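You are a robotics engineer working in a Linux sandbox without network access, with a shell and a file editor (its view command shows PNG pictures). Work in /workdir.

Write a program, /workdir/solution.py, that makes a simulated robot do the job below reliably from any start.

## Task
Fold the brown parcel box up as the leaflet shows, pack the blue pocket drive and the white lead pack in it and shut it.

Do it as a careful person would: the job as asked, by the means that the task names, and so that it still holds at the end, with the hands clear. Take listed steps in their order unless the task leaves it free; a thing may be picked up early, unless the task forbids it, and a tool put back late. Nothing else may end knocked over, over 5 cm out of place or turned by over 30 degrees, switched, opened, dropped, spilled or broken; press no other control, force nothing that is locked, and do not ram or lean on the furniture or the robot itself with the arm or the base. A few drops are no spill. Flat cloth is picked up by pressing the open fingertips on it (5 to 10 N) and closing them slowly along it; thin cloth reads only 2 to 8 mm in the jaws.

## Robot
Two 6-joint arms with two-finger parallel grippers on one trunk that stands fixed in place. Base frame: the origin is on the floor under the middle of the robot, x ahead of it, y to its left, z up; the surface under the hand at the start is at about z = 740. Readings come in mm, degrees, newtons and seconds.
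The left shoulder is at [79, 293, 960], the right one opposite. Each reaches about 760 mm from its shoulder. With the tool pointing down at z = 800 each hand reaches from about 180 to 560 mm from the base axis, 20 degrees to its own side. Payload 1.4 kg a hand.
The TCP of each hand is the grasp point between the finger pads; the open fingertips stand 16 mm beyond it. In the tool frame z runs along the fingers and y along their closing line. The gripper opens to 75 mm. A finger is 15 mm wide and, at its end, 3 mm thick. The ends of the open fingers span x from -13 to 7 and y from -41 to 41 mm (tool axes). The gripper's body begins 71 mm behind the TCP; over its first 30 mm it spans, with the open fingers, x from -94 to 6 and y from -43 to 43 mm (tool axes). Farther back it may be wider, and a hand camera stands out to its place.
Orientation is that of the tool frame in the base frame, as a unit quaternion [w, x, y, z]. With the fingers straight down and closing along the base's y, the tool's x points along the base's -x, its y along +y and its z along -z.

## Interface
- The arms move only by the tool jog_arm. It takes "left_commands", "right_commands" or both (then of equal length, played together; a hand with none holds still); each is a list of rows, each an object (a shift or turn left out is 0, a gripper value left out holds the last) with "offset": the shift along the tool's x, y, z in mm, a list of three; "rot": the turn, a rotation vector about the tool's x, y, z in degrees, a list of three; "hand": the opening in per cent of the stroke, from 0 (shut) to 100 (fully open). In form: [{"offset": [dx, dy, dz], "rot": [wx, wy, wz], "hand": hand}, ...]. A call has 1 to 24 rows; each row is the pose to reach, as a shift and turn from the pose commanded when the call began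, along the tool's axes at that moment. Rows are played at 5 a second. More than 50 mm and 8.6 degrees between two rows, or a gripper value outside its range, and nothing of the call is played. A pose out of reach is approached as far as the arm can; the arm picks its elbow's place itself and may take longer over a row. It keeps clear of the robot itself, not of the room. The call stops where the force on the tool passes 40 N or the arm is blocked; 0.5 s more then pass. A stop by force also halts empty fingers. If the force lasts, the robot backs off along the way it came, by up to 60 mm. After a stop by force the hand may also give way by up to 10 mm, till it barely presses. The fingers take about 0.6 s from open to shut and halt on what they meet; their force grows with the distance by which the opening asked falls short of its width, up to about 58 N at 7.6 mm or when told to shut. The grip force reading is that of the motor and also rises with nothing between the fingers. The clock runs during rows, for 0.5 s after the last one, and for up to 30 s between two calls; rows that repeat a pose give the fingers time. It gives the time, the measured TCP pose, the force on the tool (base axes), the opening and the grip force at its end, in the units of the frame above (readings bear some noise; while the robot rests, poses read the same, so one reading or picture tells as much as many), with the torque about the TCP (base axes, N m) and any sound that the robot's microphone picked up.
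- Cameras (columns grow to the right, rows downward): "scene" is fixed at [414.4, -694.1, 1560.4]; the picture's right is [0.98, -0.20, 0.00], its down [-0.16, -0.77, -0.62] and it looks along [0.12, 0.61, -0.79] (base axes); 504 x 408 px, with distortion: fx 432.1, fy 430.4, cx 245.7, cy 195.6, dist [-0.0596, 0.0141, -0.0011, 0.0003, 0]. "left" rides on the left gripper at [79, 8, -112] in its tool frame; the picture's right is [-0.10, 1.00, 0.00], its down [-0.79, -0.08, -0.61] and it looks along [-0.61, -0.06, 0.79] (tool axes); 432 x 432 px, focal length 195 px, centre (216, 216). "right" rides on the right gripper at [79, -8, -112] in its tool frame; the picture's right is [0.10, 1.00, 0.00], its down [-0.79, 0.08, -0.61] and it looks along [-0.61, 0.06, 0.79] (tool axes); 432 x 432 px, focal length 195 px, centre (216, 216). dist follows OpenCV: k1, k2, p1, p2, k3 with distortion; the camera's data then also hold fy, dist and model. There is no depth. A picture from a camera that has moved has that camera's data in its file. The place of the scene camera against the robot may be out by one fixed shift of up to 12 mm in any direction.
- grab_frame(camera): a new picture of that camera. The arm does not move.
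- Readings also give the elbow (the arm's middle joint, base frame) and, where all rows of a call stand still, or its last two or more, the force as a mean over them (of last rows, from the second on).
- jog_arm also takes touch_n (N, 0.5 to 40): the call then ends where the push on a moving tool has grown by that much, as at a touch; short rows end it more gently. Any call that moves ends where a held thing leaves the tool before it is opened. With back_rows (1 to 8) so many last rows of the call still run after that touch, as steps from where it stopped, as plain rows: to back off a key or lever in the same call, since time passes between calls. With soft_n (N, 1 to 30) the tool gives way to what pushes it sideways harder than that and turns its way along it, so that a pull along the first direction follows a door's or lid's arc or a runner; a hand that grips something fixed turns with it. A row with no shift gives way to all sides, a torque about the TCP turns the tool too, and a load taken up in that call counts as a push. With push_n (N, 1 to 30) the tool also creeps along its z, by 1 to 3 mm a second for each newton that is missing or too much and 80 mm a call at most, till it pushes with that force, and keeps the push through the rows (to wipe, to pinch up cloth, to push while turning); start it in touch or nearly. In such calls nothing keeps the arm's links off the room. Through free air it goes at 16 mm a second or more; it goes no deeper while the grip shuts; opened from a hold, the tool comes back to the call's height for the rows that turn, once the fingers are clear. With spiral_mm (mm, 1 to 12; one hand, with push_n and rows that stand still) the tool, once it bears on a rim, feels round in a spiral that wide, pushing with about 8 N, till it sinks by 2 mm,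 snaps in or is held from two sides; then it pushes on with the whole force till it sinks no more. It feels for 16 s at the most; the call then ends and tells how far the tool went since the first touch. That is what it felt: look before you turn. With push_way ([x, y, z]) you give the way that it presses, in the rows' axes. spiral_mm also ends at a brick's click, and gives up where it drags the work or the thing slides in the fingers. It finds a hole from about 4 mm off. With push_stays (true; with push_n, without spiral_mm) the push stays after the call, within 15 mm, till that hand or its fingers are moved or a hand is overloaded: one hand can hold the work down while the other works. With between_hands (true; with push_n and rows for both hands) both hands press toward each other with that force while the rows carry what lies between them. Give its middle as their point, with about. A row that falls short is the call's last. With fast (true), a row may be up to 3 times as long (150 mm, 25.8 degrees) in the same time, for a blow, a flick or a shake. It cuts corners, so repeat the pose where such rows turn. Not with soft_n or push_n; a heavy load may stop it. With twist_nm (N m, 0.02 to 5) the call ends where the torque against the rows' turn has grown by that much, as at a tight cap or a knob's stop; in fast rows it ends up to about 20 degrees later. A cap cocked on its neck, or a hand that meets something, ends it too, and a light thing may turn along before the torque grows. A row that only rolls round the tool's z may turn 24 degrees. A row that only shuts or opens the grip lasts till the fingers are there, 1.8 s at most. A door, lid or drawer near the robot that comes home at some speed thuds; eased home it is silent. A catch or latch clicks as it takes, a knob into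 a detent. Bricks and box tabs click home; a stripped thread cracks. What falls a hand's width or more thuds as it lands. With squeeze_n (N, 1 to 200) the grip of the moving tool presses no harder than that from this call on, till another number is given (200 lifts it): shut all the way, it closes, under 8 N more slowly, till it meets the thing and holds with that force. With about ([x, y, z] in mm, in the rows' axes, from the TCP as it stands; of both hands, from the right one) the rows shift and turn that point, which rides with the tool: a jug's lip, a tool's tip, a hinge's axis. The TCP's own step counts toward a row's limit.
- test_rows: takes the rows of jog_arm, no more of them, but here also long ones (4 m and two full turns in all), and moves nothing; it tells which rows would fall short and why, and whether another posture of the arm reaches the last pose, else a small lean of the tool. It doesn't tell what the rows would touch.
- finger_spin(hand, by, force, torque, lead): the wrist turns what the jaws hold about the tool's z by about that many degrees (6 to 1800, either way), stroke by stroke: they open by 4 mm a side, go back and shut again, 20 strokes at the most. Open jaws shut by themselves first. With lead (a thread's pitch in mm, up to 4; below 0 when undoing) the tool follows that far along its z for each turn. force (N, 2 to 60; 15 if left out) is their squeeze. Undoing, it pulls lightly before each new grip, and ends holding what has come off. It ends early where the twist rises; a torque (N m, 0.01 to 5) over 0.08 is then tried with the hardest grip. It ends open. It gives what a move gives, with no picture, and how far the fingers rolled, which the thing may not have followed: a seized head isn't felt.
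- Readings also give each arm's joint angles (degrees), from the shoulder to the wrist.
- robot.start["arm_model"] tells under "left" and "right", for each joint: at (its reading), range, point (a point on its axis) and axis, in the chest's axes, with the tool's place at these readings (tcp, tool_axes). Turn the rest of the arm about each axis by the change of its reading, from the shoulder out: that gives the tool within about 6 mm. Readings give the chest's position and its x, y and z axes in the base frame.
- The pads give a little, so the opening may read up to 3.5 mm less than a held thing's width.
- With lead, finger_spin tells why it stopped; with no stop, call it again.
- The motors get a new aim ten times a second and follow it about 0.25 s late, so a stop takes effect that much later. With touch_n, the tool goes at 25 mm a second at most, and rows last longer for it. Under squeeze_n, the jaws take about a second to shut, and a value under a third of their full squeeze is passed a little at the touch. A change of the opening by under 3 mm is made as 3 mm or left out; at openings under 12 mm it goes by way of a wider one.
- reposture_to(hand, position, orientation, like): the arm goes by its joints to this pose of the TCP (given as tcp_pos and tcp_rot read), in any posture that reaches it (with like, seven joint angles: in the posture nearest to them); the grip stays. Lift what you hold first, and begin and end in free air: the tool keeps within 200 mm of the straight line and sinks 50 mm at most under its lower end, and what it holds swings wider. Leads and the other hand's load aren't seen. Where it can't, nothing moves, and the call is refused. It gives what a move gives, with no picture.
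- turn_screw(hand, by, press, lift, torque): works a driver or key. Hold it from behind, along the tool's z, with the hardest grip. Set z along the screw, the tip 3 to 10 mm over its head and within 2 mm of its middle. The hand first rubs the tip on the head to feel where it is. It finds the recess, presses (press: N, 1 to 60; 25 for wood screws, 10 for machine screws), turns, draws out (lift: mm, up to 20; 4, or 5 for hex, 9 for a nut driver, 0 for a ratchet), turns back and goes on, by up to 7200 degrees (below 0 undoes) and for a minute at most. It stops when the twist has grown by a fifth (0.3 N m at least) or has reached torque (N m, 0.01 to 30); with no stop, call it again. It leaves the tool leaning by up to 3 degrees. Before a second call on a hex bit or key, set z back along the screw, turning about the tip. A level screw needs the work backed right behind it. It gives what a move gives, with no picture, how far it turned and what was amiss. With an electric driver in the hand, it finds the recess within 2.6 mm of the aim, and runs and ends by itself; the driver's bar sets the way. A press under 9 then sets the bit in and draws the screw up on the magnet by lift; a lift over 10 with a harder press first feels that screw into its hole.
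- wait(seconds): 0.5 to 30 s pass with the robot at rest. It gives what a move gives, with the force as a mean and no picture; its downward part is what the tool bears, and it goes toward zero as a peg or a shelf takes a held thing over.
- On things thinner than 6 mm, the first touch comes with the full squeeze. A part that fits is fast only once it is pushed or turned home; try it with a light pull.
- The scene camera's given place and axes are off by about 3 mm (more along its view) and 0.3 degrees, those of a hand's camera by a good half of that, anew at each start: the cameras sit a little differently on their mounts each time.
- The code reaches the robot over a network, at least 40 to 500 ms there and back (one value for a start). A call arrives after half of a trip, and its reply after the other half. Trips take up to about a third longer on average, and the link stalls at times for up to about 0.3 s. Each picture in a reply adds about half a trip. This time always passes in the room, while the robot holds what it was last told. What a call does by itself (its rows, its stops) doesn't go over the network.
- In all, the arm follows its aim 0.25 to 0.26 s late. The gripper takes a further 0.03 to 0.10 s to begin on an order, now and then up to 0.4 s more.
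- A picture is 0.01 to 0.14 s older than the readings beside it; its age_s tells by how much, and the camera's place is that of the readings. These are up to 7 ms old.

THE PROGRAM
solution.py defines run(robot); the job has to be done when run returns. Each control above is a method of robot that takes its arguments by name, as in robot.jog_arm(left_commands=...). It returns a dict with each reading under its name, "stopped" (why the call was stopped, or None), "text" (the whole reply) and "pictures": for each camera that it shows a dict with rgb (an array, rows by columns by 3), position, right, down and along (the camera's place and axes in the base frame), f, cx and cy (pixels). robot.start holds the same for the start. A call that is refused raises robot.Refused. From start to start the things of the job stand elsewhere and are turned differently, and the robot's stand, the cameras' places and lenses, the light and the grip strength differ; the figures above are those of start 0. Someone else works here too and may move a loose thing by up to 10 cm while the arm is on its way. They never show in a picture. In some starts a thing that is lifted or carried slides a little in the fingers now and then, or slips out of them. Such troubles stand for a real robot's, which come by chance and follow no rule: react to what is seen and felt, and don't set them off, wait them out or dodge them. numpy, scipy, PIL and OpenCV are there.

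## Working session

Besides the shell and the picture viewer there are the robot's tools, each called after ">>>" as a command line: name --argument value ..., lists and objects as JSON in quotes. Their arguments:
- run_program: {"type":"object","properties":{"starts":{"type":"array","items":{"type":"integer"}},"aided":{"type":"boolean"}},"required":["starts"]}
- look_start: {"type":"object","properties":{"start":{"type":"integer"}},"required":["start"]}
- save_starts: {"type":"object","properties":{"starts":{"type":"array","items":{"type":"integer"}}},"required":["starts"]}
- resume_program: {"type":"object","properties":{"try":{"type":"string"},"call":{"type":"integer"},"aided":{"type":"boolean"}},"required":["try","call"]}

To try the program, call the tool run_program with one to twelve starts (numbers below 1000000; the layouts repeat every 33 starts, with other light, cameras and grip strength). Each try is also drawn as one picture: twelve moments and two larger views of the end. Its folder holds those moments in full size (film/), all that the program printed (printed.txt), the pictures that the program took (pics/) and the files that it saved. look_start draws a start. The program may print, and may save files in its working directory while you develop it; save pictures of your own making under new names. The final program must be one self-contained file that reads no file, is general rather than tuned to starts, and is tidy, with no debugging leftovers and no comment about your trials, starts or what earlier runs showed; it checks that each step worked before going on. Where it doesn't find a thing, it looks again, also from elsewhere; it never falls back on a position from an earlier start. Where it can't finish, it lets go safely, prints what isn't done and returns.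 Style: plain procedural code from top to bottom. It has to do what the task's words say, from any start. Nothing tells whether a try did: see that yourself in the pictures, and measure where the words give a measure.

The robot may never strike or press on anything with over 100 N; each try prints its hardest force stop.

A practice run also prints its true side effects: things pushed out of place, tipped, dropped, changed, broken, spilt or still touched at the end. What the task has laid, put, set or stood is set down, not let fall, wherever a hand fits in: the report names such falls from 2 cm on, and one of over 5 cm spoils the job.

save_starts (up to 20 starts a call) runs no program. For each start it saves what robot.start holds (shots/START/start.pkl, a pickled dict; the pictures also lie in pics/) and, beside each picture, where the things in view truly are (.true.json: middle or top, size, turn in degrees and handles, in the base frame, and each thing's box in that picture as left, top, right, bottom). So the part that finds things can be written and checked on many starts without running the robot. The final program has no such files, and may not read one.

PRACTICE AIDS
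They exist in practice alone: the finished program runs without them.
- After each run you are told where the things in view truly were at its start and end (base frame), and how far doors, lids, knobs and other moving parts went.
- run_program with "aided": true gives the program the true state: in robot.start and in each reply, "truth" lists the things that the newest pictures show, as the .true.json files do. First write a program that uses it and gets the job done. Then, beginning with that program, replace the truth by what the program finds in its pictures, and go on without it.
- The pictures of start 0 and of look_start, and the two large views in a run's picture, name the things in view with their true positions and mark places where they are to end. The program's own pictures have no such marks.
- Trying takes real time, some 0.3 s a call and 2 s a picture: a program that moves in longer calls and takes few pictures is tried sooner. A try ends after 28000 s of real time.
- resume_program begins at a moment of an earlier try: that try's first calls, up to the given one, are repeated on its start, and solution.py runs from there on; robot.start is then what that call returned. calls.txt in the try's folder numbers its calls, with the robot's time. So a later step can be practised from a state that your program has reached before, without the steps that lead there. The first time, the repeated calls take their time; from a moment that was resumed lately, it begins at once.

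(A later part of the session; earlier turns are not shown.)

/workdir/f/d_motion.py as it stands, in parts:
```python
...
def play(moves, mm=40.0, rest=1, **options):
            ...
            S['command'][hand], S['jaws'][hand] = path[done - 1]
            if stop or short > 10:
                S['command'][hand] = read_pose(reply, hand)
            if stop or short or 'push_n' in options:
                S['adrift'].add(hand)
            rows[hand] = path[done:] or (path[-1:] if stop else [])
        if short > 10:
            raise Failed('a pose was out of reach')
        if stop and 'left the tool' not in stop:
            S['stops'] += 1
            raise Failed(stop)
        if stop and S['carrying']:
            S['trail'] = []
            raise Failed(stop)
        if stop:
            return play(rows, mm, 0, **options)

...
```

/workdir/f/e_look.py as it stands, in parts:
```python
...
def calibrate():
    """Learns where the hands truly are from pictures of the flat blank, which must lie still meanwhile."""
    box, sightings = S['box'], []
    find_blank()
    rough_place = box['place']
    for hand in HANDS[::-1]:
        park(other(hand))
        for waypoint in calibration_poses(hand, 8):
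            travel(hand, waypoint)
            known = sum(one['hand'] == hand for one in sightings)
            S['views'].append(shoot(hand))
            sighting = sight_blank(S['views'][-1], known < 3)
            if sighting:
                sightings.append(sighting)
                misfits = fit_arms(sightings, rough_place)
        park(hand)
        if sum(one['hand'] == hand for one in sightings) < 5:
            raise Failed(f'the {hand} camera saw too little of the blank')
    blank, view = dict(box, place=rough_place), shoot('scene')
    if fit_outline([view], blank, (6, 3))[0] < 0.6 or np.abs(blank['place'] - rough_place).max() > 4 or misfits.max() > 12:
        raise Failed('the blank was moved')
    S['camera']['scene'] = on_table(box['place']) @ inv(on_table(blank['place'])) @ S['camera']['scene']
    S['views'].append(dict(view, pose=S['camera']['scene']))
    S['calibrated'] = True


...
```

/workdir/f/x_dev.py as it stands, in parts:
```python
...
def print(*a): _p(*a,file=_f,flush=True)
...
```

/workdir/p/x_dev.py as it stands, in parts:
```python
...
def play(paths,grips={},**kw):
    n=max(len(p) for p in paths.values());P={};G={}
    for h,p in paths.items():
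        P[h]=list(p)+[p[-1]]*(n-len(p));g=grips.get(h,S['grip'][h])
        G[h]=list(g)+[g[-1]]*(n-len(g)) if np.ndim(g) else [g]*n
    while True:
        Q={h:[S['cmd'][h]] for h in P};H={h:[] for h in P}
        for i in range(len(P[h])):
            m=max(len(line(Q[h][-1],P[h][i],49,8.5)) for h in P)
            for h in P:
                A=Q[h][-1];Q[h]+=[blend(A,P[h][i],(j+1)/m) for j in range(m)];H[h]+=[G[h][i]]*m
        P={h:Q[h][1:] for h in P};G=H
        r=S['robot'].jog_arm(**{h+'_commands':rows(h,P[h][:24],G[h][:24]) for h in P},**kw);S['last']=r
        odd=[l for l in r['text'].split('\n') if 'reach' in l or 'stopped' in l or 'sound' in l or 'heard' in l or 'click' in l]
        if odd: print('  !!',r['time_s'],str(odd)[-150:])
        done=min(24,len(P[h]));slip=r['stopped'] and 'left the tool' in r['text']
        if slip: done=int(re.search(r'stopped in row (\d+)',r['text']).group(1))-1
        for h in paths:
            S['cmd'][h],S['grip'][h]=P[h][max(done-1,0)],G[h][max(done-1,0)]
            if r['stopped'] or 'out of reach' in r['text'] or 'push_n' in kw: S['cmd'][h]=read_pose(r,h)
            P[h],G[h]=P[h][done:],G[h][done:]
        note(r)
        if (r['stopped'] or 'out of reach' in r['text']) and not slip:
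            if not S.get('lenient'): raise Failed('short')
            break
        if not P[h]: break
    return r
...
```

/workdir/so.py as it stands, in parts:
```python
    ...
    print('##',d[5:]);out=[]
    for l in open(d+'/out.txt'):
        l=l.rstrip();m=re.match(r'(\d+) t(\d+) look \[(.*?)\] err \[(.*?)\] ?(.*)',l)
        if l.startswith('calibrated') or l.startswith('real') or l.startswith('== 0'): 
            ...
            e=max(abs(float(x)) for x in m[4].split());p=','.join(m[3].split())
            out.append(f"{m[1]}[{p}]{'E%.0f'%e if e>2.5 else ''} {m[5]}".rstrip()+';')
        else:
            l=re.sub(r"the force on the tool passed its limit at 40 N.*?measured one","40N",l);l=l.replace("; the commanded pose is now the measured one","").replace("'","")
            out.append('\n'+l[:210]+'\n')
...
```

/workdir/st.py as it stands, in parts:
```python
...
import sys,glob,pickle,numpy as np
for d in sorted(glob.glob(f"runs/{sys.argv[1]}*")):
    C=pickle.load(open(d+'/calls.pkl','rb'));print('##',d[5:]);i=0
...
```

>>> run_program --starts '[33,34,41,49,53,55,58,35]' --aided true

```text
start 33: the program ran to its end; ended at 1313 s after 639 calls; force stops 1, the hardest at 40 N; side effects: carton lid is still touched; carton flap is still touched; picture: runs/073_start33/film.png
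truly, at the start (base frame, mm): brown parcel box middle [527.0, -114.0, 741.0], turned 167.0 degrees; blue pocket drive middle [673.0, 95.0, 748.0], turned -155.0 degrees; brown parcel box inside top [527.0, -115.0, 743.0], turned 167.0 degrees; white lead pack middle [490.0, 202.0, 750.0], turned -130.0 degrees; brown parcel box right back ear middle [398.0, -193.0, 741.0], turned to 0.0 degrees (shut 90.0, open 0.0); brown parcel box right side middle [421.0, -90.0, 741.0], turned to 0.0 degrees (shut 90.0, open 0.0); brown parcel box right lid wing middle [385.0, -297.0, 741.0], turned to 0.0 degrees (shut 90.0, open 0.0); brown parcel box back wall middle [504.0, -217.0, 741.0], turned to -0.0 degrees (shut 90.0, open 0.0); brown parcel box lid middle [482.0, -316.0, 741.0], turned to 0.0 degrees (shut 90.0, open 0.0); brown parcel box right front ear middle [445.0, 15.0, 741.0], turned to -0.0 degrees (shut 90.0, open 0.0); brown parcel box front wall middle [550.0, -10.0, 741.0], turned to -0.0 degrees (shut 90.0, open 0.0); brown parcel box lid flap middle [460.0, -410.0, 741.0], turned to 0.0 degrees (shut 90.0, open 0.0); brown parcel box left back ear middle [610.0, -240.0, 741.0], turned to 0.0 degrees (shut 90.0, open 0.0); brown parcel box left lid wing middle [577.0, -340.0, 741.0], turned to 0.0 degrees (shut 90.0, open 0.0); brown parcel box wall top middle [556.0, 17.0, 741.0], turned to -0.0 degrees (shut 90.0, open 0.0); brown parcel box left side middle [633.0, -137.0, 741.0], turned to 0.0 degrees (shut 90.0, open 0.0)
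truly, at the end (base frame, mm): brown parcel box middle [401.0, 43.0, 741.0], turned 176.0 degrees; blue pocket drive middle [364.0, 36.0, 751.0], turned 86.0 degrees; brown parcel box inside top [401.0, 41.0, 743.0], turned 176.0 degrees; white lead pack middle [434.0, 34.0, 753.0], turned 86.0 degrees; brown parcel box lid middle [394.0, -51.0, 862.0], turned to 30.9 degrees (shut 90.0, open 0.0); brown parcel box wall top middle [406.0, 121.0, 791.0], turned to 80.0 degrees (shut 90.0, open 0.0); brown parcel box right lid wing middle [311.0, -27.0, 863.0], turned to 73.3 degrees (shut 90.0, open 0.0); brown parcel box lid flap middle [396.0, -25.0, 948.0], turned to 53.9 degrees (shut 90.0, open 0.0); brown parcel box left lid wing middle [476.0, -37.0, 863.0], turned to 86.2 degrees (shut 90.0, open 0.0); brown parcel box back wall middle [394.0, -49.0, 764.0], turned to 65.4 degrees (shut 90.0, open 0.0); brown parcel box front wall middle [406.0, 124.0, 766.0], turned to 89.5 degrees (shut 90.0, open 0.0); brown parcel box right back ear middle [338.0, -30.0, 767.0], turned to 92.4 degrees (shut 90.0, open 0.0); brown parcel box left back ear middle [452.0, -38.0, 767.0], turned to 93.1 degrees (shut 90.0, open 0.0); brown parcel box right side middle [316.0, 48.0, 766.0], turned to 88.6 degrees (shut 90.0, open 0.0); brown parcel box left side middle [485.0, 37.0, 766.0], turned to 88.7 degrees (shut 90.0, open 0.0); ring binder middle [831.0, 225.0, 899.0], turned -90.0 degrees
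truly, parts that move: brown parcel box right back ear turns from 90 (shut) to 0 (open) degrees: 0 at the start, -1.2 to 171.1 on the way, 92.4 at the end; brown parcel box right side turns from 90 (shut) to 0 (open) degrees: 0 at the start, 0 to 130 on the way, 88.6 at the end; brown parcel box right lid wing turns from 90 (shut) to 0 (open) degrees: 0 at the start, 0 to 127.1 on the way, 73.3 at the end; brown parcel box back wall turns from 90 (shut) to 0 (open) degrees: -0 at the start, -0.4 to 91.2 on the way, 65.4 at the end; brown parcel box lid turns from 90 (shut) to 0 (open) degrees: 0 at the start, -0.6 to 41.5 on the way, 30.9 at the end; brown parcel box right front ear turns from 90 (shut) to 0 (open) degrees: -0 at the start, -1.2 to 171.8 on the way, 89.9 at the end; brown parcel box front wall turns from 90 (shut) to 0 (open) degrees: -0 at the start, -0 to 93.2 on the way, 89.5 at the end; brown parcel box lid flap turns from 90 (shut) to 0 (open) degrees: 0 at the start, 0 to 109.1 on the way, 53.9 at the end

start 34: the program ran to its end; ended at 1325 s after 643 calls; force stops 0; side effects: carton lid is still touched; picture: runs/073_start34/film.png
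truly, at the start (base frame, mm): brown parcel box middle [473.0, -213.0, 741.0], turned 170.0 degrees; blue pocket drive middle [705.0, 28.0, 748.0], turned -50.0 degrees; brown parcel box inside top [473.0, -214.0, 743.0], turned 170.0 degrees; white lead pack middle [517.0, 82.0, 750.0], turned 52.0 degrees; brown parcel box right side middle [366.0, -194.0, 741.0], turned to 0.0 degrees (shut 90.0, open 0.0); brown parcel box right back ear middle [348.0, -298.0, 741.0], turned to 0.0 degrees (shut 90.0, open 0.0); brown parcel box right front ear middle [385.0, -88.0, 741.0], turned to -0.0 degrees (shut 90.0, open 0.0); brown parcel box back wall middle [455.0, -317.0, 741.0], turned to -0.0 degrees (shut 90.0, open 0.0); brown parcel box right lid wing middle [340.0, -403.0, 741.0], turned to 0.0 degrees (shut 90.0, open 0.0); brown parcel box front wall middle [491.0, -108.0, 741.0], turned to -0.0 degrees (shut 90.0, open 0.0); brown parcel box lid middle [438.0, -417.0, 741.0], turned to 0.0 degrees (shut 90.0, open 0.0); brown parcel box wall top middle [496.0, -81.0, 741.0], turned to -0.0 degrees (shut 90.0, open 0.0); brown parcel box inner wall middle [501.0, -54.0, 741.0], turned to 0.0 degrees (shut 90.0, open 0.0); brown parcel box left side middle [580.0, -231.0, 741.0], turned to 0.0 degrees (shut 90.0, open 0.0); brown parcel box left back ear middle [562.0, -335.0, 741.0], turned to 0.0 degrees (shut 90.0, open 0.0); brown parcel box left front ear middle [599.0, -125.0, 741.0], turned to -0.0 degrees (shut 90.0, open 0.0)
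truly, at the end (base frame, mm): brown parcel box middle [433.0, 81.0, 741.0], turned -178.0 degrees; blue pocket drive middle [397.0, 75.0, 751.0], turned -87.0 degrees; brown parcel box inside top [433.0, 79.0, 743.0], turned -178.0 degrees; white lead pack middle [465.0, 76.0, 753.0], turned -88.0 degrees; brown parcel box lid middle [436.0, -10.0, 863.0], turned to 30.5 degrees (shut 90.0, open 0.0); brown parcel box left lid wing middle [516.0, 12.0, 863.0], turned to 85.6 degrees (shut 90.0, open 0.0); brown parcel box wall top middle [429.0, 159.0, 791.0], turned to 80.2 degrees (shut 90.0, open 0.0); brown parcel box lid flap middle [435.0, 17.0, 948.0], turned to 53.5 degrees (shut 90.0, open 0.0); brown parcel box right lid wing middle [351.0, 5.0, 863.0], turned to 74.3 degrees (shut 90.0, open 0.0); brown parcel box back wall middle [436.0, -10.0, 764.0], turned to 66.8 degrees (shut 90.0, open 0.0); brown parcel box front wall middle [429.0, 163.0, 766.0], turned to 89.5 degrees (shut 90.0, open 0.0); brown parcel box inner wall middle [430.0, 155.0, 767.0], turned to 98.8 degrees (shut 90.0, open 0.0); brown parcel box left back ear middle [493.0, 6.0, 767.0], turned to 92.6 degrees (shut 90.0, open 0.0); brown parcel box right back ear middle [378.0, 4.0, 767.0], turned to 97.7 degrees (shut 90.0, open 0.0); brown parcel box left side middle [517.0, 84.0, 766.0], turned to 88.7 degrees (shut 90.0, open 0.0); brown parcel box right side middle [348.0, 78.0, 766.0], turned to 88.6 degrees (shut 90.0, open 0.0)
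truly, parts that move: brown parcel box right side turns from 90 (shut) to 0 (open) degrees: 0 at the start, 0 to 124.6 on the way, 88.6 at the end; brown parcel box right back ear turns from 90 (shut) to 0 (open) degrees: 0 at the start, -1.2 to 172 on the way, 97.7 at the end; brown parcel box right front ear turns from 90 (shut) to 0 (open) degrees: -0 at the start, -1.2 to 172 on the way, 89.6 at the end; brown parcel box back wall turns from 90 (shut) to 0 (open) degrees: -0 at the start, -0.5 to 91.2 on the way, 66.8 at the end; brown parcel box right lid wing turns from 90 (shut) to 0 (open) degrees: 0 at the start, 0 to 143.2 on the way, 74.3 at the end; brown parcel box front wall turns from 90 (shut) to 0 (open) degrees: -0 at the start, -0 to 92.6 on the way, 89.5 at the end; brown parcel box lid turns from 90 (shut) to 0 (open) degrees: 0 at the start, -0.6 to 41.4 on the way, 30.5 at the end; brown parcel box wall top turns from 90 (shut) to 0 (open) degrees: -0 at the start, -0.1 to 91.7 on the way, 80.2 at the end

start 41: the program ran to its end; ended at 1338 s after 622 calls; force stops 1, the hardest at 40 N; side effects: none; picture: runs/073_start41/film.png
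truly, at the start (base frame, mm): brown parcel box middle [466.0, -115.0, 741.0], turned -4.0 degrees; blue pocket drive middle [597.0, 238.0, 748.0], turned -138.0 degrees; brown parcel box inside top [467.0, -113.0, 743.0], turned -4.0 degrees; white lead pack middle [364.0, 299.0, 750.0], turned -27.0 degrees; brown parcel box left lid wing middle [382.0, 102.0, 741.0], turned to 0.0 degrees (shut 90.0, open 0.0); brown parcel box lid flap middle [487.0, 189.0, 741.0], turned to 0.0 degrees (shut 90.0, open 0.0); brown parcel box lid middle [480.0, 92.0, 741.0], turned to 0.0 degrees (shut 90.0, open 0.0); brown parcel box left back ear middle [365.0, -2.0, 741.0], turned to 0.0 degrees (shut 90.0, open 0.0); brown parcel box right lid wing middle [579.0, 89.0, 741.0], turned to 0.0 degrees (shut 90.0, open 0.0); brown parcel box back wall middle [474.0, -8.0, 741.0], turned to -0.0 degrees (shut 90.0, open 0.0); brown parcel box left front ear middle [351.0, -215.0, 741.0], turned to -0.0 degrees (shut 90.0, open 0.0); brown parcel box inner wall middle [456.0, -276.0, 741.0], turned to 0.0 degrees (shut 90.0, open 0.0); brown parcel box right back ear middle [582.0, -16.0, 741.0], turned to 0.0 degrees (shut 90.0, open 0.0); brown parcel box wall top middle [458.0, -248.0, 741.0], turned to -0.0 degrees (shut 90.0, open 0.0); brown parcel box left side middle [358.0, -107.0, 741.0], turned to 0.0 degrees (shut 90.0, open 0.0); brown parcel box front wall middle [459.0, -221.0, 741.0], turned to -0.0 degrees (shut 90.0, open 0.0)
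truly, at the end (base frame, mm): brown parcel box middle [346.0, -65.0, 741.0], turned -12.0 degrees; blue pocket drive middle [315.0, -51.0, 751.0], turned 78.0 degrees; brown parcel box inside top [346.0, -64.0, 743.0], turned -12.0 degrees; white lead pack middle [379.0, -70.0, 753.0], turned -102.0 degrees; brown parcel box lid middle [365.0, 24.0, 855.0], turned to 52.3 degrees (shut 90.0, open 0.0); brown parcel box wall top middle [329.0, -142.0, 791.0], turned to 88.5 degrees (shut 90.0, open 0.0); brown parcel box right lid wing middle [440.0, -12.0, 853.0], turned to 87.5 degrees (shut 90.0, open 0.0); brown parcel box left lid wing middle [282.0, 23.0, 853.0], turned to 86.6 degrees (shut 90.0, open 0.0); brown parcel box back wall middle [366.0, 29.0, 761.0], turned to 52.6 degrees (shut 90.0, open 0.0); brown parcel box front wall middle [328.0, -145.0, 766.0], turned to 89.4 degrees (shut 90.0, open 0.0); brown parcel box lid flap middle [358.0, -11.0, 940.0], turned to 37.9 degrees (shut 90.0, open 0.0); brown parcel box inner wall middle [330.0, -138.0, 767.0], turned to 90.7 degrees (shut 90.0, open 0.0); brown parcel box right back ear middle [418.0, 0.0, 766.0], turned to 88.6 degrees (shut 90.0, open 0.0); brown parcel box left back ear middle [307.0, 24.0, 766.0], turned to 88.8 degrees (shut 90.0, open 0.0); brown parcel box left side middle [263.0, -47.0, 766.0], turned to 89.3 degrees (shut 90.0, open 0.0); brown parcel box right side middle [428.0, -83.0, 766.0], turned to 89.2 degrees (shut 90.0, open 0.0)
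truly, parts that move: brown parcel box left lid wing turns from 90 (shut) to 0 (open) degrees: 0 at the start, 0 to 134.1 on the way, 86.6 at the end; brown parcel box lid flap turns from 90 (shut) to 0 (open) degrees: 0 at the start, 0 to 97.5 on the way, 37.9 at the end; brown parcel box lid turns from 90 (shut) to 0 (open) degrees: 0 at the start, -1.1 to 85.9 on the way, 52.3 at the end; brown parcel box left back ear turns from 90 (shut) to 0 (open) degrees: 0 at the start, -1.2 to 172 on the way, 88.8 at the end; brown parcel box right lid wing turns from 90 (shut) to 0 (open) degrees: 0 at the start, 0 to 138.4 on the way, 87.5 at the end; brown parcel box back wall turns from 90 (shut) to 0 (open) degrees: -0 at the start, -0.2 to 90.6 on the way, 52.6 at the end; brown parcel box left front ear turns from 90 (shut) to 0 (open) degrees: -0 at the start, -1.1 to 171.3 on the way, 89.6 at the end; brown parcel box inner wall turns from 90 (shut) to 0 (open) degrees: 0 at the start, -0.9 to 99.6 on the way, 90.7 at the end

start 49: the program ran to its end; ended at 1471 s after 678 calls; force stops 0; side effects: none; picture: runs/073_start49/film.png
truly, at the start (base frame, mm): brown parcel box middle [525.0, -115.0, 741.0], turned 171.0 degrees; blue pocket drive middle [685.0, 164.0, 748.0], turned -99.0 degrees; brown parcel box inside top [524.0, -116.0, 743.0], turned 171.0 degrees; white lead pack middle [571.0, 231.0, 750.0], turned 82.0 degrees; brown parcel box right back ear middle [401.0, -202.0, 741.0], turned to 0.0 degrees (shut 90.0, open 0.0); brown parcel box right side middle [417.0, -98.0, 741.0], turned to 0.0 degrees (shut 90.0, open 0.0); brown parcel box right lid wing middle [394.0, -307.0, 741.0], turned to 0.0 degrees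 (shut 90.0, open 0.0); brown parcel box back wall middle [508.0, -220.0, 741.0], turned to -0.0 degrees (shut 90.0, open 0.0); brown parcel box right front ear middle [434.0, 9.0, 741.0], turned to -0.0 degrees (shut 90.0, open 0.0); brown parcel box lid middle [492.0, -319.0, 741.0], turned to 0.0 degrees (shut 90.0, open 0.0); brown parcel box front wall middle [541.0, -10.0, 741.0], turned to -0.0 degrees (shut 90.0, open 0.0); brown parcel box wall top middle [546.0, 18.0, 741.0], turned to -0.0 degrees (shut 90.0, open 0.0); brown parcel box left back ear middle [615.0, -236.0, 741.0], turned to 0.0 degrees (shut 90.0, open 0.0); brown parcel box lid flap middle [477.0, -415.0, 741.0], turned to 0.0 degrees (shut 90.0, open 0.0); brown parcel box left side middle [632.0, -132.0, 741.0], turned to 0.0 degrees (shut 90.0, open 0.0); brown parcel box left lid wing middle [589.0, -338.0, 741.0], turned to 0.0 degrees (shut 90.0, open 0.0)
truly, at the end (base frame, mm): brown parcel box back wall middle [472.0, -90.0, 766.0], turned to 87.3 degrees (shut 90.0, open 0.0); brown parcel box wall top middle [473.0, 72.0, 791.0], turned to 81.1 degrees (shut 90.0, open 0.0); brown parcel box front wall middle [473.0, 75.0, 766.0], turned to 89.5 degrees (shut 90.0, open 0.0); brown parcel box lid flap middle [473.0, 63.0, 775.0], turned to 88.4 degrees (shut 90.0, open 0.0); brown parcel box right lid wing middle [392.0, -10.0, 774.0], turned to 87.8 degrees (shut 90.0, open 0.0); brown parcel box right side middle [388.0, -7.0, 766.0], turned to 89.7 degrees (shut 90.0, open 0.0); brown parcel box lid middle [473.0, -14.0, 793.0], turned to 91.0 degrees (shut 90.0, open 0.0)
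truly, parts that move: brown parcel box right back ear turns from 90 (shut) to 0 (open) degrees: 0 at the start, -1.3 to 168.3 on the way, 89.4 at the end; brown parcel box right side turns from 90 (shut) to 0 (open) degrees: 0 at the start, 0 to 134.2 on the way, 89.7 at the end; brown parcel box right lid wing turns from 90 (shut) to 0 (open) degrees: 0 at the start, 0 to 137.4 on the way, 87.8 at the end; brown parcel box back wall turns from 90 (shut) to 0 (open) degrees: -0 at the start, -0.4 to 90.6 on the way, 87.3 at the end; brown parcel box right front ear turns from 90 (shut) to 0 (open) degrees: -0 at the start, -1.2 to 172 on the way, 89.6 at the end; brown parcel box lid turns from 90 (shut) to 0 (open) degrees: 0 at the start, -0.9 to 91 on the way, 91 at the end; brown parcel box front wall turns from 90 (shut) to 0 (open) degrees: -0 at the start, -0 to 93 on the way, 89.5 at the end; brown parcel box wall top turns from 90 (shut) to 0 (open) degrees: -0 at the start, -0.3 to 93.7 on the way, 81.1 at the end

start 53: the program ran to its end; ended at 1479 s after 664 calls; force stops 14, the hardest at 56 N; side effects: none; picture: runs/073_start53/film.png
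truly, at the start (base frame, mm): brown parcel box middle [347.0, -20.0, 741.0], turned -170.0 degrees; blue pocket drive middle [370.0, 213.0, 748.0], turned 14.0 degrees; brown parcel box inside top [347.0, -22.0, 743.0], turned -170.0 degrees; white lead pack middle [261.0, 299.0, 750.0], turned 100.0 degrees; brown parcel box right side middle [240.0, -39.0, 741.0], turned to 0.0 degrees (shut 90.0, open 0.0); brown parcel box right front ear middle [221.0, 67.0, 741.0], turned to -0.0 degrees (shut 90.0, open 0.0); brown parcel box front wall middle [328.0, 85.0, 741.0], turned to -0.0 degrees (shut 90.0, open 0.0); brown parcel box right back ear middle [259.0, -143.0, 741.0], turned to 0.0 degrees (shut 90.0, open 0.0); brown parcel box back wall middle [366.0, -125.0, 741.0], turned to -0.0 degrees (shut 90.0, open 0.0); brown parcel box wall top middle [323.0, 112.0, 741.0], turned to -0.0 degrees (shut 90.0, open 0.0); brown parcel box inner wall middle [319.0, 139.0, 741.0], turned to 0.0 degrees (shut 90.0, open 0.0); brown parcel box left side middle [454.0, -1.0, 741.0], turned to 0.0 degrees (shut 90.0, open 0.0); brown parcel box left front ear middle [435.0, 105.0, 741.0], turned to -0.0 degrees (shut 90.0, open 0.0); brown parcel box left back ear middle [472.0, -105.0, 741.0], turned to 0.0 degrees (shut 90.0, open 0.0); brown parcel box right lid wing middle [287.0, -244.0, 741.0], turned to 0.0 degrees (shut 90.0, open 0.0); brown parcel box lid middle [384.0, -224.0, 741.0], turned to 0.0 degrees (shut 90.0, open 0.0)
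truly, at the end (base frame, mm): brown parcel box wall top middle [360.0, 80.0, 791.0], turned to 90.5 degrees (shut 90.0, open 0.0); brown parcel box front wall middle [360.0, 83.0, 766.0], turned to 89.4 degrees (shut 90.0, open 0.0); brown parcel box back wall middle [378.0, -80.0, 766.0], turned to 87.4 degrees (shut 90.0, open 0.0); brown parcel box lid flap middle [361.0, 72.0, 771.0], turned to 87.3 degrees (shut 90.0, open 0.0); brown parcel box lid middle [369.0, -5.0, 791.0], turned to 92.2 degrees (shut 90.0, open 0.0); leaflet middle [615.0, -140.0, 873.0], turned -94.0 degrees; brown parcel box right side middle [285.0, -7.0, 766.0], turned to 89.9 degrees (shut 90.0, open 0.0); ring binder middle [731.0, 375.0, 899.0], turned -90.0 degrees; ring binder middle [728.0, 460.0, 899.0], turned -90.0 degrees; brown parcel box left side middle [452.0, 11.0, 766.0], turned to 89.3 degrees (shut 90.0, open 0.0)
truly, parts that move: brown parcel box right side turns from 90 (shut) to 0 (open) degrees: 0 at the start, 0 to 126.3 on the way, 89.9 at the end; brown parcel box right front ear turns from 90 (shut) to 0 (open) degrees: -0 at the start, -0.5 to 172 on the way, 89.6 at the end; brown parcel box front wall turns from 90 (shut) to 0 (open) degrees: -0 at the start, -0 to 94.3 on the way, 89.4 at the end; brown parcel box right back ear turns from 90 (shut) to 0 (open) degrees: 0 at the start, -0.5 to 172 on the way, 89.4 at the end; brown parcel box back wall turns from 90 (shut) to 0 (open) degrees: -0 at the start, -0.4 to 90.6 on the way, 87.4 at the end; brown parcel box wall top turns from 90 (shut) to 0 (open) degrees: -0 at the start, -0.1 to 110.5 on the way, 90.5 at the end; brown parcel box inner wall turns from 90 (shut) to 0 (open) degrees: 0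 at the start, 0 to 99.4 on the way, 88.7 at the end; brown parcel box left side turns from 90 (shut) to 0 (open) degrees: 0 at the start, 0 to 135.9 on the way, 89.3 at the end

start 55: the program ran to its end; ended at 451 s after 228 calls; force stops 3, the hardest at 62 N; side effects: none; picture: runs/073_start55/film.png
truly, at the start (base frame, mm): brown parcel box middle [479.0, -118.0, 741.0], turned -150.0 degrees; blue pocket drive middle [664.0, 227.0, 748.0], turned -12.0 degrees; brown parcel box inside top [479.0, -120.0, 743.0], turned -150.0 degrees; white lead pack middle [643.0, 78.0, 750.0], turned -112.0 degrees; brown parcel box right side middle [384.0, -172.0, 741.0], turned to 0.0 degrees (shut 90.0, open 0.0); brown parcel box right front ear middle [331.0, -79.0, 741.0], turned to -0.0 degrees (shut 90.0, open 0.0); brown parcel box right back ear middle [437.0, -264.0, 741.0], turned to 0.0 degrees (shut 90.0, open 0.0); brown parcel box front wall middle [426.0, -26.0, 741.0], turned to -0.0 degrees (shut 90.0, open 0.0); brown parcel box wall top middle [412.0, -2.0, 741.0], turned to -0.0 degrees (shut 90.0, open 0.0); brown parcel box back wall middle [531.0, -210.0, 741.0], turned to -0.0 degrees (shut 90.0, open 0.0); brown parcel box inner wall middle [398.0, 22.0, 741.0], turned to 0.0 degrees (shut 90.0, open 0.0); brown parcel box right lid wing middle [498.0, -350.0, 741.0], turned to 0.0 degrees (shut 90.0, open 0.0); brown parcel box left side middle [573.0, -64.0, 741.0], turned to 0.0 degrees (shut 90.0, open 0.0); brown parcel box left front ear middle [519.0, 29.0, 741.0], turned to -0.0 degrees (shut 90.0, open 0.0); brown parcel box lid middle [582.0, -298.0, 741.0], turned to 0.0 degrees (shut 90.0, open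 0.0); brown parcel box left back ear middle [625.0, -156.0, 741.0], turned to 0.0 degrees (shut 90.0, open 0.0)
truly, at the end (base frame, mm): brown parcel box middle [530.0, 4.0, 741.0], turned -161.0 degrees; brown parcel box inside top [530.0, 2.0, 743.0], turned -161.0 degrees; white lead pack middle [651.0, 80.0, 750.0], turned -107.0 degrees; brown parcel box right side middle [437.0, -29.0, 762.0], turned to 54.3 degrees (shut 90.0, open 0.0); brown parcel box right front ear middle [402.0, 73.0, 761.0], turned to -0.3 degrees (shut 90.0, open 0.0); brown parcel box right back ear middle [472.0, -128.0, 761.0], turned to 0.2 degrees (shut 90.0, open 0.0); brown parcel box front wall middle [495.0, 104.0, 742.0], turned to 0.3 degrees (shut 90.0, open 0.0); brown parcel box wall top middle [486.0, 130.0, 742.0], turned to -0.1 degrees (shut 90.0, open 0.0); brown parcel box back wall middle [565.0, -97.0, 742.0], turned to 0.0 degrees (shut 90.0, open 0.0); brown parcel box inner wall middle [477.0, 156.0, 742.0], turned to -0.0 degrees (shut 90.0, open 0.0); brown parcel box left side middle [614.0, 33.0, 766.0], turned to 79.4 degrees (shut 90.0, open 0.0); brown parcel box left front ear middle [578.0, 134.0, 766.0], turned to -0.0 degrees (shut 90.0, open 0.0); brown parcel box right lid wing middle [506.0, -227.0, 742.0], turned to 0.3 degrees (shut 90.0, open 0.0); brown parcel box left back ear middle [648.0, -67.0, 766.0], turned to 0.0 degrees (shut 90.0, open 0.0); brown parcel box lid middle [598.0, -192.0, 742.0], turned to -0.0 degrees (shut 90.0, open 0.0); brown parcel box left lid wing middle [692.0, -163.0, 742.0], turned to 0.4 degrees (shut 90.0, open 0.0)
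truly, parts that move: brown parcel box right side turns from 90 (shut) to 0 (open) degrees: 0 at the start, 0 to 124.6 on the way, 54.3 at the end; brown parcel box right front ear turns from 90 (shut) to 0 (open) degrees: -0 at the start, -0.3 to -0 on the way, -0.3 at the end; brown parcel box right back ear turns from 90 (shut) to 0 (open) degrees: 0 at the start, 0 to 0.5 on the way, 0.2 at the end; brown parcel box front wall turns from 90 (shut) to 0 (open) degrees: -0 at the start, -0 to 0.7 on the way, 0.3 at the end; brown parcel box wall top turns from 90 (shut) to 0 (open) degrees: -0 at the start, -0.1 to -0 on the way, -0.1 at the end; brown parcel box back wall turns from 90 (shut) to 0 (open) degrees: -0 at the start, -0.4 to 0.2 on the way, 0 at the end; brown parcel box inner wall turns from 90 (shut) to 0 (open) degrees: 0 at the start, 0 to 0 on the way, -0 at the end; brown parcel box right lid wing turns from 90 (shut) to 0 (open) degrees: 0 at the start, 0 to 0.3 on the way, 0.3 at the end

start 58: the program ran to its end; ended at 1280 s after 539 calls; force stops 0; side effects: none; picture: runs/073_start58/film.png
truly, at the start (base frame, mm): brown parcel box middle [512.0, -196.0, 741.0], turned 180.0 degrees; blue pocket drive middle [536.0, 103.0, 748.0], turned 95.0 degrees; brown parcel box inside top [512.0, -198.0, 743.0], turned 180.0 degrees; white lead pack middle [426.0, 194.0, 750.0], turned -101.0 degrees; brown parcel box right side middle [403.0, -196.0, 741.0], turned to 0.0 degrees (shut 90.0, open 0.0); brown parcel box right back ear middle [403.0, -301.0, 741.0], turned to 0.0 degrees (shut 90.0, open 0.0); brown parcel box right front ear middle [404.0, -88.0, 741.0], turned to -0.0 degrees (shut 90.0,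 open 0.0); brown parcel box back wall middle [511.0, -302.0, 741.0], turned to -0.0 degrees (shut 90.0, open 0.0); brown parcel box front wall middle [512.0, -90.0, 741.0], turned to -0.0 degrees (shut 90.0, open 0.0); brown parcel box right lid wing middle [412.0, -406.0, 741.0], turned to 0.0 degrees (shut 90.0, open 0.0); brown parcel box wall top middle [512.0, -62.0, 741.0], turned to -0.0 degrees (shut 90.0, open 0.0); brown parcel box inner wall middle [512.0, -34.0, 741.0], turned to 0.0 degrees (shut 90.0, open 0.0); brown parcel box lid middle [511.0, -403.0, 741.0], turned to 0.0 degrees (shut 90.0, open 0.0); brown parcel box left side middle [620.0, -197.0, 741.0], turned to 0.0 degrees (shut 90.0, open 0.0); brown parcel box left back ear middle [620.0, -302.0, 741.0], turned to 0.0 degrees (shut 90.0, open 0.0); brown parcel box left front ear middle [621.0, -89.0, 741.0], turned to -0.0 degrees (shut 90.0, open 0.0)
truly, at the end (base frame, mm): brown parcel box back wall middle [446.0, -102.0, 766.0], turned to 88.2 degrees (shut 90.0, open 0.0); brown parcel box wall top middle [443.0, 59.0, 791.0], turned to 80.3 degrees (shut 90.0, open 0.0); brown parcel box front wall middle [443.0, 63.0, 766.0], turned to 89.5 degrees (shut 90.0, open 0.0); brown parcel box lid flap middle [443.0, 51.0, 775.0], turned to 89.6 degrees (shut 90.0, open 0.0); brown parcel box right lid wing middle [364.0, -23.0, 774.0], turned to 87.8 degrees (shut 90.0, open 0.0); brown parcel box right side middle [360.0, -21.0, 766.0], turned to 89.7 degrees (shut 90.0, open 0.0); brown parcel box lid middle [444.0, -26.0, 793.0], turned to 89.9 degrees (shut 90.0, open 0.0)
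truly, parts that move: brown parcel box right side turns from 90 (shut) to 0 (open) degrees: 0 at the start, 0 to 135.8 on the way, 89.7 at the end; brown parcel box right back ear turns from 90 (shut) to 0 (open) degrees: 0 at the start, -2.2 to 171.9 on the way, 89.5 at the end; brown parcel box right front ear turns from 90 (shut) to 0 (open) degrees: -0 at the start, -2.2 to 172 on the way, 89.6 at the end; brown parcel box back wall turns from 90 (shut) to 0 (open) degrees: -0 at the start, -1.3 to 90.6 on the way, 88.2 at the end; brown parcel box front wall turns from 90 (shut) to 0 (open) degrees: -0 at the start, -0 to 93.4 on the way, 89.5 at the end; brown parcel box right lid wing turns from 90 (shut) to 0 (open) degrees: 0 at the start, 0 to 136.7 on the way, 87.8 at the end; brown parcel box wall top turns from 90 (shut) to 0 (open) degrees: -0 at the start, -0.5 to 93.5 on the way, 80.3 at the end; brown parcel box inner wall turns from 90 (shut) to 0 (open) degrees: 0 at the start, -0.3 to 100.4 on the way, 98.8 at the end

start 35: the program ran to its end; ended at 1041 s after 495 calls; force stops 2, the hardest at 49 N; side effects: none; picture: runs/073_start35/film.png
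truly, at the start (base frame, mm): brown parcel box middle [328.0, -24.0, 741.0], turned -169.0 degrees; blue pocket drive middle [448.0, 198.0, 748.0], turned -48.0 degrees; brown parcel box inside top [329.0, -25.0, 743.0], turned -169.0 degrees; white lead pack middle [317.0, 272.0, 750.0], turned 179.0 degrees; brown parcel box right side middle [222.0, -45.0, 741.0], turned to 0.0 degrees (shut 90.0, open 0.0); brown parcel box right front ear middle [201.0, 61.0, 741.0], turned to -0.0 degrees (shut 90.0, open 0.0); brown parcel box front wall middle [308.0, 81.0, 741.0], turned to -0.0 degrees (shut 90.0, open 0.0); brown parcel box wall top middle [302.0, 108.0, 741.0], turned to -0.0 degrees (shut 90.0, open 0.0); brown parcel box right back ear middle [242.0, -148.0, 741.0], turned to 0.0 degrees (shut 90.0, open 0.0); brown parcel box back wall middle [349.0, -128.0, 741.0], turned to -0.0 degrees (shut 90.0, open 0.0); brown parcel box inner wall middle [297.0, 135.0, 741.0], turned to 0.0 degrees (shut 90.0, open 0.0); brown parcel box left side middle [435.0, -2.0, 741.0], turned to 0.0 degrees (shut 90.0, open 0.0); brown parcel box left front ear middle [414.0, 103.0, 741.0], turned to -0.0 degrees (shut 90.0, open 0.0); brown parcel box left back ear middle [455.0, -106.0, 741.0], turned to 0.0 degrees (shut 90.0, open 0.0); brown parcel box right lid wing middle [273.0, -249.0, 741.0], turned to 0.0 degrees (shut 90.0, open 0.0); brown parcel box lid middle [369.0, -227.0, 741.0], turned to 0.0 degrees (shut 90.0, open 0.0)
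truly, at the end (base frame, mm): brown parcel box back wall middle [369.0, -163.0, 766.0], turned to 87.6 degrees (shut 90.0, open 0.0); brown parcel box lid middle [372.0, -88.0, 792.0], turned to 91.1 degrees (shut 90.0, open 0.0); brown parcel box right lid wing middle [292.0, -81.0, 773.0], turned to 87.7 degrees (shut 90.0, open 0.0); brown parcel box right side middle [288.0, -78.0, 766.0], turned to 89.1 degrees (shut 90.0, open 0.0); brown parcel box left side middle [456.0, -84.0, 766.0], turned to 89.1 degrees (shut 90.0, open 0.0); leaflet middle [661.0, -233.0, 873.0], turned -101.0 degrees; brown parcel box lid flap middle [375.0, -11.0, 774.0], turned to 88.4 degrees (shut 90.0, open 0.0); brown parcel box wall top middle [375.0, -2.0, 791.0], turned to 84.7 degrees (shut 90.0, open 0.0); brown parcel box inner wall middle [375.0, -6.0, 767.0], turned to 94.4 degrees (shut 90.0, open 0.0); brown parcel box front wall middle [375.0, 1.0, 766.0], turned to 89.4 degrees (shut 90.0, open 0.0); ring binder middle [728.0, 410.0, 899.0], turned -90.0 degrees; ring binder middle [731.0, 325.0, 899.0], turned -90.0 degrees
truly, parts that move: brown parcel box right side turns from 90 (shut) to 0 (open) degrees: 0 at the start, 0 to 134.9 on the way, 89.1 at the end; brown parcel box right front ear turns from 90 (shut) to 0 (open) degrees: -0 at the start, -1.3 to 172 on the way, 89.6 at the end; brown parcel box front wall turns from 90 (shut) to 0 (open) degrees: -0 at the start, -0 to 93.4 on the way, 89.4 at the end; brown parcel box wall top turns from 90 (shut) to 0 (open) degrees: -0 at the start, -0.2 to 93.3 on the way, 84.7 at the end; brown parcel box right back ear turns from 90 (shut) to 0 (open) degrees: 0 at the start, -1.3 to 172 on the way, 89.5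 at the end; brown parcel box back wall turns from 90 (shut) to 0 (open) degrees: -0 at the start, -0.2 to 90.6 on the way, 87.6 at the end; brown parcel box inner wall turns from 90 (shut) to 0 (open) degrees: 0 at the start, -0.1 to 100.7 on the way, 94.4 at the end; brown parcel box left side turns from 90 (shut) to 0 (open) degrees: 0 at the start, 0 to 137.5 on the way, 89.1 at the end
```

```bash
cd /workdir; cat > so2.py <<'E'
# so2.py RUNPREFIX [from step]: shorter: only stage headers, troubles and the last look before each
import sys,glob,re
k0=int(sys.argv[2]) if sys.argv[2:] else 99
for d in sorted(glob.glob(f'runs/{sys.argv[1]}*')):
    print('##',d[5:]);out=[];k=0;cnt=0
    for l in open(d+'/out.txt'):
        l=l.rstrip();m=re.match(r'(\d+) t(\d+) look \[(.*?)\] err \[(.*?)\] ?(.*)',l)
        if l.startswith('calibrated') or l.startswith('== 0') or l.startswith('real') or 'left the tool' in l and '!!' in l: continue
        if l.startswith('=='):
            k=int(l.split()[1]);w=l.split();out.append(f' |{k}@{w[4]},t{float(w[6]):.0f}');continue
        if m:
            e=max(abs(float(x)) for x in m[4].split());p=','.join(m[3].split())
            if k>=k0 or e>4: out.append(f"{m[1]}[{p}]{'E%.0f'%e if e>2.5 else ''} {m[5]}".rstrip()+';')
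        elif '!!' in l:
            m=re.match(r"\s*!! (\d+) \['(.*?)'.*?\] \[(.*)",l);t=re.sub(r"the force on the tool passed its limit at 40 N.*","40N",m[3])
            out.append(f"!{m[1]} {m[2].split(':')[0]} {t[1:70]}".replace("stopped in ","").replace(" hand","").replace("heard: ",""))
        elif '40 N' in l: continue
        else: out.append('\n'+l[:230]+'\n')
    print(re.sub(r'\n\s*\n','\n',' '.join(out)).strip())
E
python3 so2.py 073 7
```

```text
## 073_start33
|1@53,t110  |2@53,t110 
186 t393 LOOK FAILED [372 -84 174] err [-63.1   1.8  -1.4]
 !218 act row 4 (right): 40N  |3@274,t576  |4@355,t719 !407 front_press click, click']  |5@415,t840  |6@506,t1021  |7@522,t1053 534[400,-83,184]; 567[399,-84,184];  |8@567,t1153 571[400,-83,184] B=27(30) L=2(-0); 580[398,-82,175]; 
595 t1219 LOOK FAILED [398 -82 175] err [ -3.1 -64.9  -0.2] B=89(53) L=91(22)
608 t1242 LOOK FAILED [399 -17 176] err [-1.8  0.1  0.3] F=90(90) T=68(80) I=54(99) B=89(63) L=91(32) fl=90(54) s+=82(89) fe+=89(90) be+=88(92) w+=84(76) s-=84(89) fe-=90(90) be-=91(93) w-=88(86)
Shutting the lid: the box was not made out.
 610[402,-15,175] B=41(63) L=63(32); 
626 t1291 LOOK FAILED [402 -15 175] err [ -0.5 -55.9  -1.6] B=89(55) L=91(23)
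639 t1313 LOOK FAILED [402  43 176] err [-0.5  1.3 -0.5] F=90(90) T=68(80) I=54(99) B=89(65) L=91(31) fl=90(54) s+=82(89) fe+=89(90) be+=88(92) w+=84(73) s-=84(89) fe-=90(90) be-=91(93) w-=88(86)
Shutting the lid: the box was not made out.
FAILED Shutting the lid did not work B65 be+:92 be-:93 fl54 F90 fe+:90 fe-:90 I99 L31 s+:89 s-:89 T80 w+:73 w-:86
## 073_start34
|1@49,t102  |2@58,t128  |3@239,t525  |4@329,t684 !382 front_press click, click']  |5@390,t808  |6@496,t1026  |7@524,t1078 536[429,-14,186]; 569[429,-14,186];  |8@569,t1170 573[428,-14,186] B=25(27) L=2(-0); 582[441,-10,181]; 
597 t1232 LOOK FAILED [441 -10 181] err [  1.3 -47.7  -0.6] B=89(57) L=91(24)
610 t1253 LOOK FAILED [438  39 181] err [-2.   1.  -0.6] F=89(90) T=76(80) I=116(99) B=89(66) L=91(31) fl=90(54) s+=83(89) fe+=89(90) be+=91(98) w+=85(76) s-=83(89) fe-=93(90) be-=85(93) w-=88(86)
Shutting the lid: the box was not made out.
 612[439,42,181]E4 B=30(66) L=83(31); 
628 t1301 LOOK FAILED [439  42 181] err [ -0.9 -42.2  -1. ] B=89(58) L=91(24)
643 t1325 LOOK FAILED [441  86 183] err [1.1 2.  0.4] F=89(90) T=76(80) I=116(99) B=89(67) L=91(30) fl=90(54) s+=83(89) fe+=89(90) be+=91(98) w+=85(74) s-=83(89) fe-=93(90) be-=85(93) w-=88(86)
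Shutting the lid: the box was not made out.
FAILED Shutting the lid did not work B67 be+:98 be-:93 fl54 F90 fe+:90 fe-:90 I99 L30 s+:89 s-:89 T80 w+:74 w-:86
## 073_start35
|1@50,t110  |2@50,t110  |3@195,t439  |4@276,t582 !326 front_press click, click']  |5@334,t700 !412 act row 2 (right): the force on the tool passed its limit 
Folding the wing-: stopped in row 2 (right hand): the force on the tool passed its limit at 49 N (the readings are from after the stop); the commanded pose is now the measured one.
 !415 back_off row 12 (right): 40N  |6@435,t903  |7@451,t936 464[380,-79,178]; 475[380,-79,178];  |8@475,t988 479[380,-78,178] B=26(28) L=2(-0); 493[379,-82,178] B=91(88) L=98(91); 
END t 1040.9 B88 be+:90 be-:90 fl88 F89 fe+:90 fe-:90 I94 L91 s+:89 s-:89 T85 w+:88 w-:88 {'brown': array([372., -81., 178.,   1.,   0.]), 'blue ': array([336., -79., -92.,  11.,   0.]), 'white': array([406., -88.,  88.,  13.,   0
## 073_start41
Calibrating the arms: the blank was moved.
  |1@95,t207  |2@95,t207 !172 act row 4 (right): 40N  |3@284,t626  |4@365,t768 !407 lock click, click']  |5@425,t888  |6@521,t1089  |7@547,t1142 560[363,-47,348]; 572[355,-61,347];  |8@572,t1196 576[355,-62,348] B=19(22) L=2(-1); 590[354,-58,347] B=49(52) L=54(48); 606[355,-60,348] B=48(53) L=71(52); 622[354,-61,348] B=49(53) L=71(52); 
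FAILED Shutting the lid did not work B53 be+:89 be-:89 fl38 F89 fe+:90 fe-:90 I91 L52 s+:89 s-:89 T88 w+:87 w-:88
## 073_start49
|1@48,t99  |2@57,t122  |3@245,t583  |4@355,t785 !409 lock click, click']  |5@427,t927  |6@576,t1256  |7@601,t1303 615[466,-24,186]; 648[466,-25,186];  |8@648,t1402 652[467,-23,186] B=27(29) L=2(-0); 661[469,-3,180]; 676[469,-5,180] B=90(87) L=88(91); 
END t 1471.1 B87 be+:89 be-:90 fl88 F90 fe+:90 fe-:90 I98 L91 s+:90 s-:89 T81 w+:88 w-:88 {'brown': array([473.,  -7., 180.,   1.,   0.]), 'blue ': array([436.,  -4., -90.,  11.,   0.]), 'white': array([505., -11., -91.,  13.,   0
## 073_start53
|1@50,t121 
Setting the pocket drive aside: stopped in row 6 (left hand): the held thing left the tool; the commanded pose is now the measured one.
  |2@80,t186 !104 act row 16 (left): 40N  |3@231,t545  |4@303,t676 !354 lock row 12 (left): the force on the tool passed its limit 
Locking the front wall: stopped in row 12 (left hand): the force on the tool passed its limit at 54 N (the readings are from after the stop); the commanded pose is now the measured one.
 !355 back_off row 3 (left): the force on the tool passed its limit  !372 lock row 2 (left): the force on the tool passed its limit  
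Locking the front wall: stopped in row 2 (left hand): the force on the tool passed its limit at 42 N (the readings are from after the stop); the commanded pose is now the measured one.
 !373 back_off row 1 (left): the force on the tool passed its limit  !374 back_off row 2 (left): the force on the tool passed its limit  !388 lock row 17 (left): the force on the tool passed its limit 
Locking the front wall: stopped in row 17 (left hand): the force on the tool passed its limit at 49 N (the readings are from after the stop); the commanded pose is now the measured one.
 !389 back_off row 2 (left): the force on the tool passed its limit  !403 lock row 17 (left): the force on the tool passed its limit 
Locking the front wall: stopped in row 17 (left hand): the force on the tool passed its limit at 51 N (the readings are from after the stop); the commanded pose is now the measured one.
 !404 back_off row 2 (left): the force on the tool passed its limit  !418 lock row 17 (left): the force on the tool passed its limit 
Locking the front wall: stopped in row 17 (left hand): the force on the tool passed its limit at 56 N (the readings are from after the stop); the commanded pose is now the measured one.
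 !419 back_off row 2 (left): the force on the tool passed its limit  !434 lock click, click']  |5@452,t1015 !466 act row 4 (right): 40N !509 act row 4 (right): 40N  |6@580,t1289  |7@606,t1346 619[372,0,186]; 
Packing the pocket drive: stopped in row 7 (left hand): the held thing left the tool; the commanded pose is now the measured one.
 629[371,0,186]; 644[371,0,186];  |8@644,t1424 648[371,2,187] B=28(30) L=2(-0); 662[370,-2,186] B=90(87) L=89(92); 
END t 1478.4 B87 be+:89 be-:89 fl87 F89 fe+:90 fe-:90 I89 L92 s+:90 s-:89 T90 w+:88 w-:88 {'brown': array([ 369.,    2., -174.,    1.,    0.]), 'blue ': array([334.,  -1., -84.,  11.,   0.]), 'white': array([406.,   4.,  96.,  13.
## 073_start55
|1@49,t103  |2@49,t103 !151 act row 16 (left): the force on the tool passed its limit 
Folding the side+: stopped in row 16 (left hand): the force on the tool passed its limit at 55 N (the readings are from after the stop); the commanded pose is now the measured one.
 !204 act row 15 (left): the force on the tool passed its limit 
Folding the side+: stopped in row 15 (left hand): the force on the tool passed its limit at 62 N (the readings are from after the stop); the commanded pose is now the measured one.
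 !205 back_off row 3 (left): 40N !206 back_off left out of reach, approached as far as the arm can: row 1 (row  !207 rise left out of reach, approached as far as the arm can: row 1 (row  
Folding the side+: a pose was out of reach.
 !208 back_off left out of reach, approached as far as the arm can: row 1 (row  !209 rise left out of reach, approached as far as the arm can: row 1 (row  
Folding the side+: a pose was out of reach.
 !210 back_off left out of reach, approached as far as the arm can: row 1 (row  !211 rise left out of reach, approached as far as the arm can: row 1 (row  
Folding the side+: a pose was out of reach.
 !212 back_off left out of reach, approached as far as the arm can: row 1 (row  !213 rise left out of reach, approached as far as the arm can: row 1 (row  
Folding the side+: a pose was out of reach.
 !214 back_off left out of reach, approached as far as the arm can: row 1 (row  !215 rise left out of reach, approached as far as the arm can: row 1 (row  
Folding the side+: a pose was out of reach.
 !216 back_off left out of reach, approached as far as the arm can: row 1 (row  !217 rise left out of reach, approached as far as the arm can: row 1 (row  
Folding the side+: a pose was out of reach.
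 !218 back_off left out of reach, approached as far as the arm can: row 1 (row  !219 rise left out of reach, approached as far as the arm can: row 1 (row  
Folding the side+: a pose was out of reach.
 !220 back_off left out of reach, approached as far as the arm can: row 1 (row  !221 rise left out of reach, approached as far as the arm can: row 1 (row  
Folding the side+: a pose was out of reach.
 !222 back_off left out of reach, approached as far as the arm can: row 1 (row  !223 rise left out of reach, approached as far as the arm can: row 1 (row  
Folding the side+: a pose was out of reach.
 !224 back_off left out of reach, approached as far as the arm can: row 1 (row  !225 rise left out of reach, approached as far as the arm can: row 1 (row  
Folding the side+: a pose was out of reach.
 !226 back_off left out of reach, approached as far as the arm can: row 1 (row  !227 rise left out of reach, approached as far as the arm can: row 1 (row  
Folding the side+: a pose was out of reach.
 !228 back_off left out of reach, approached as far as the arm can: row 1 (row  
FAILED Folding the side+ did not work s+:54 s-:79
## 073_start58
|1@51,t115  |2@71,t171  |3@212,t546  |4@292,t704 !346 lock click, click']  |5@364,t860  |6@457,t1083  |7@483,t1141 497[445,-25,186]; 509[445,-25,186];  |8@509,t1203 513[444,-26,186] B=27(29) L=2(-0); 522[446,-22,181]E3; 537[447,-20,181] B=90(88) L=88(90); 
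END t 1279.5 B88 be+:90 be-:90 fl90 F90 fe+:90 fe-:90 I99 L90 s+:90 s-:89 T80 w+:88 w-:88 {'brown': array([ 444.,  -19., -179.,    1.,    0.]), 'blue ': array([410., -16.,  91.,  11.,   0.]), 'white': array([480., -16.,  91.,  13.
```

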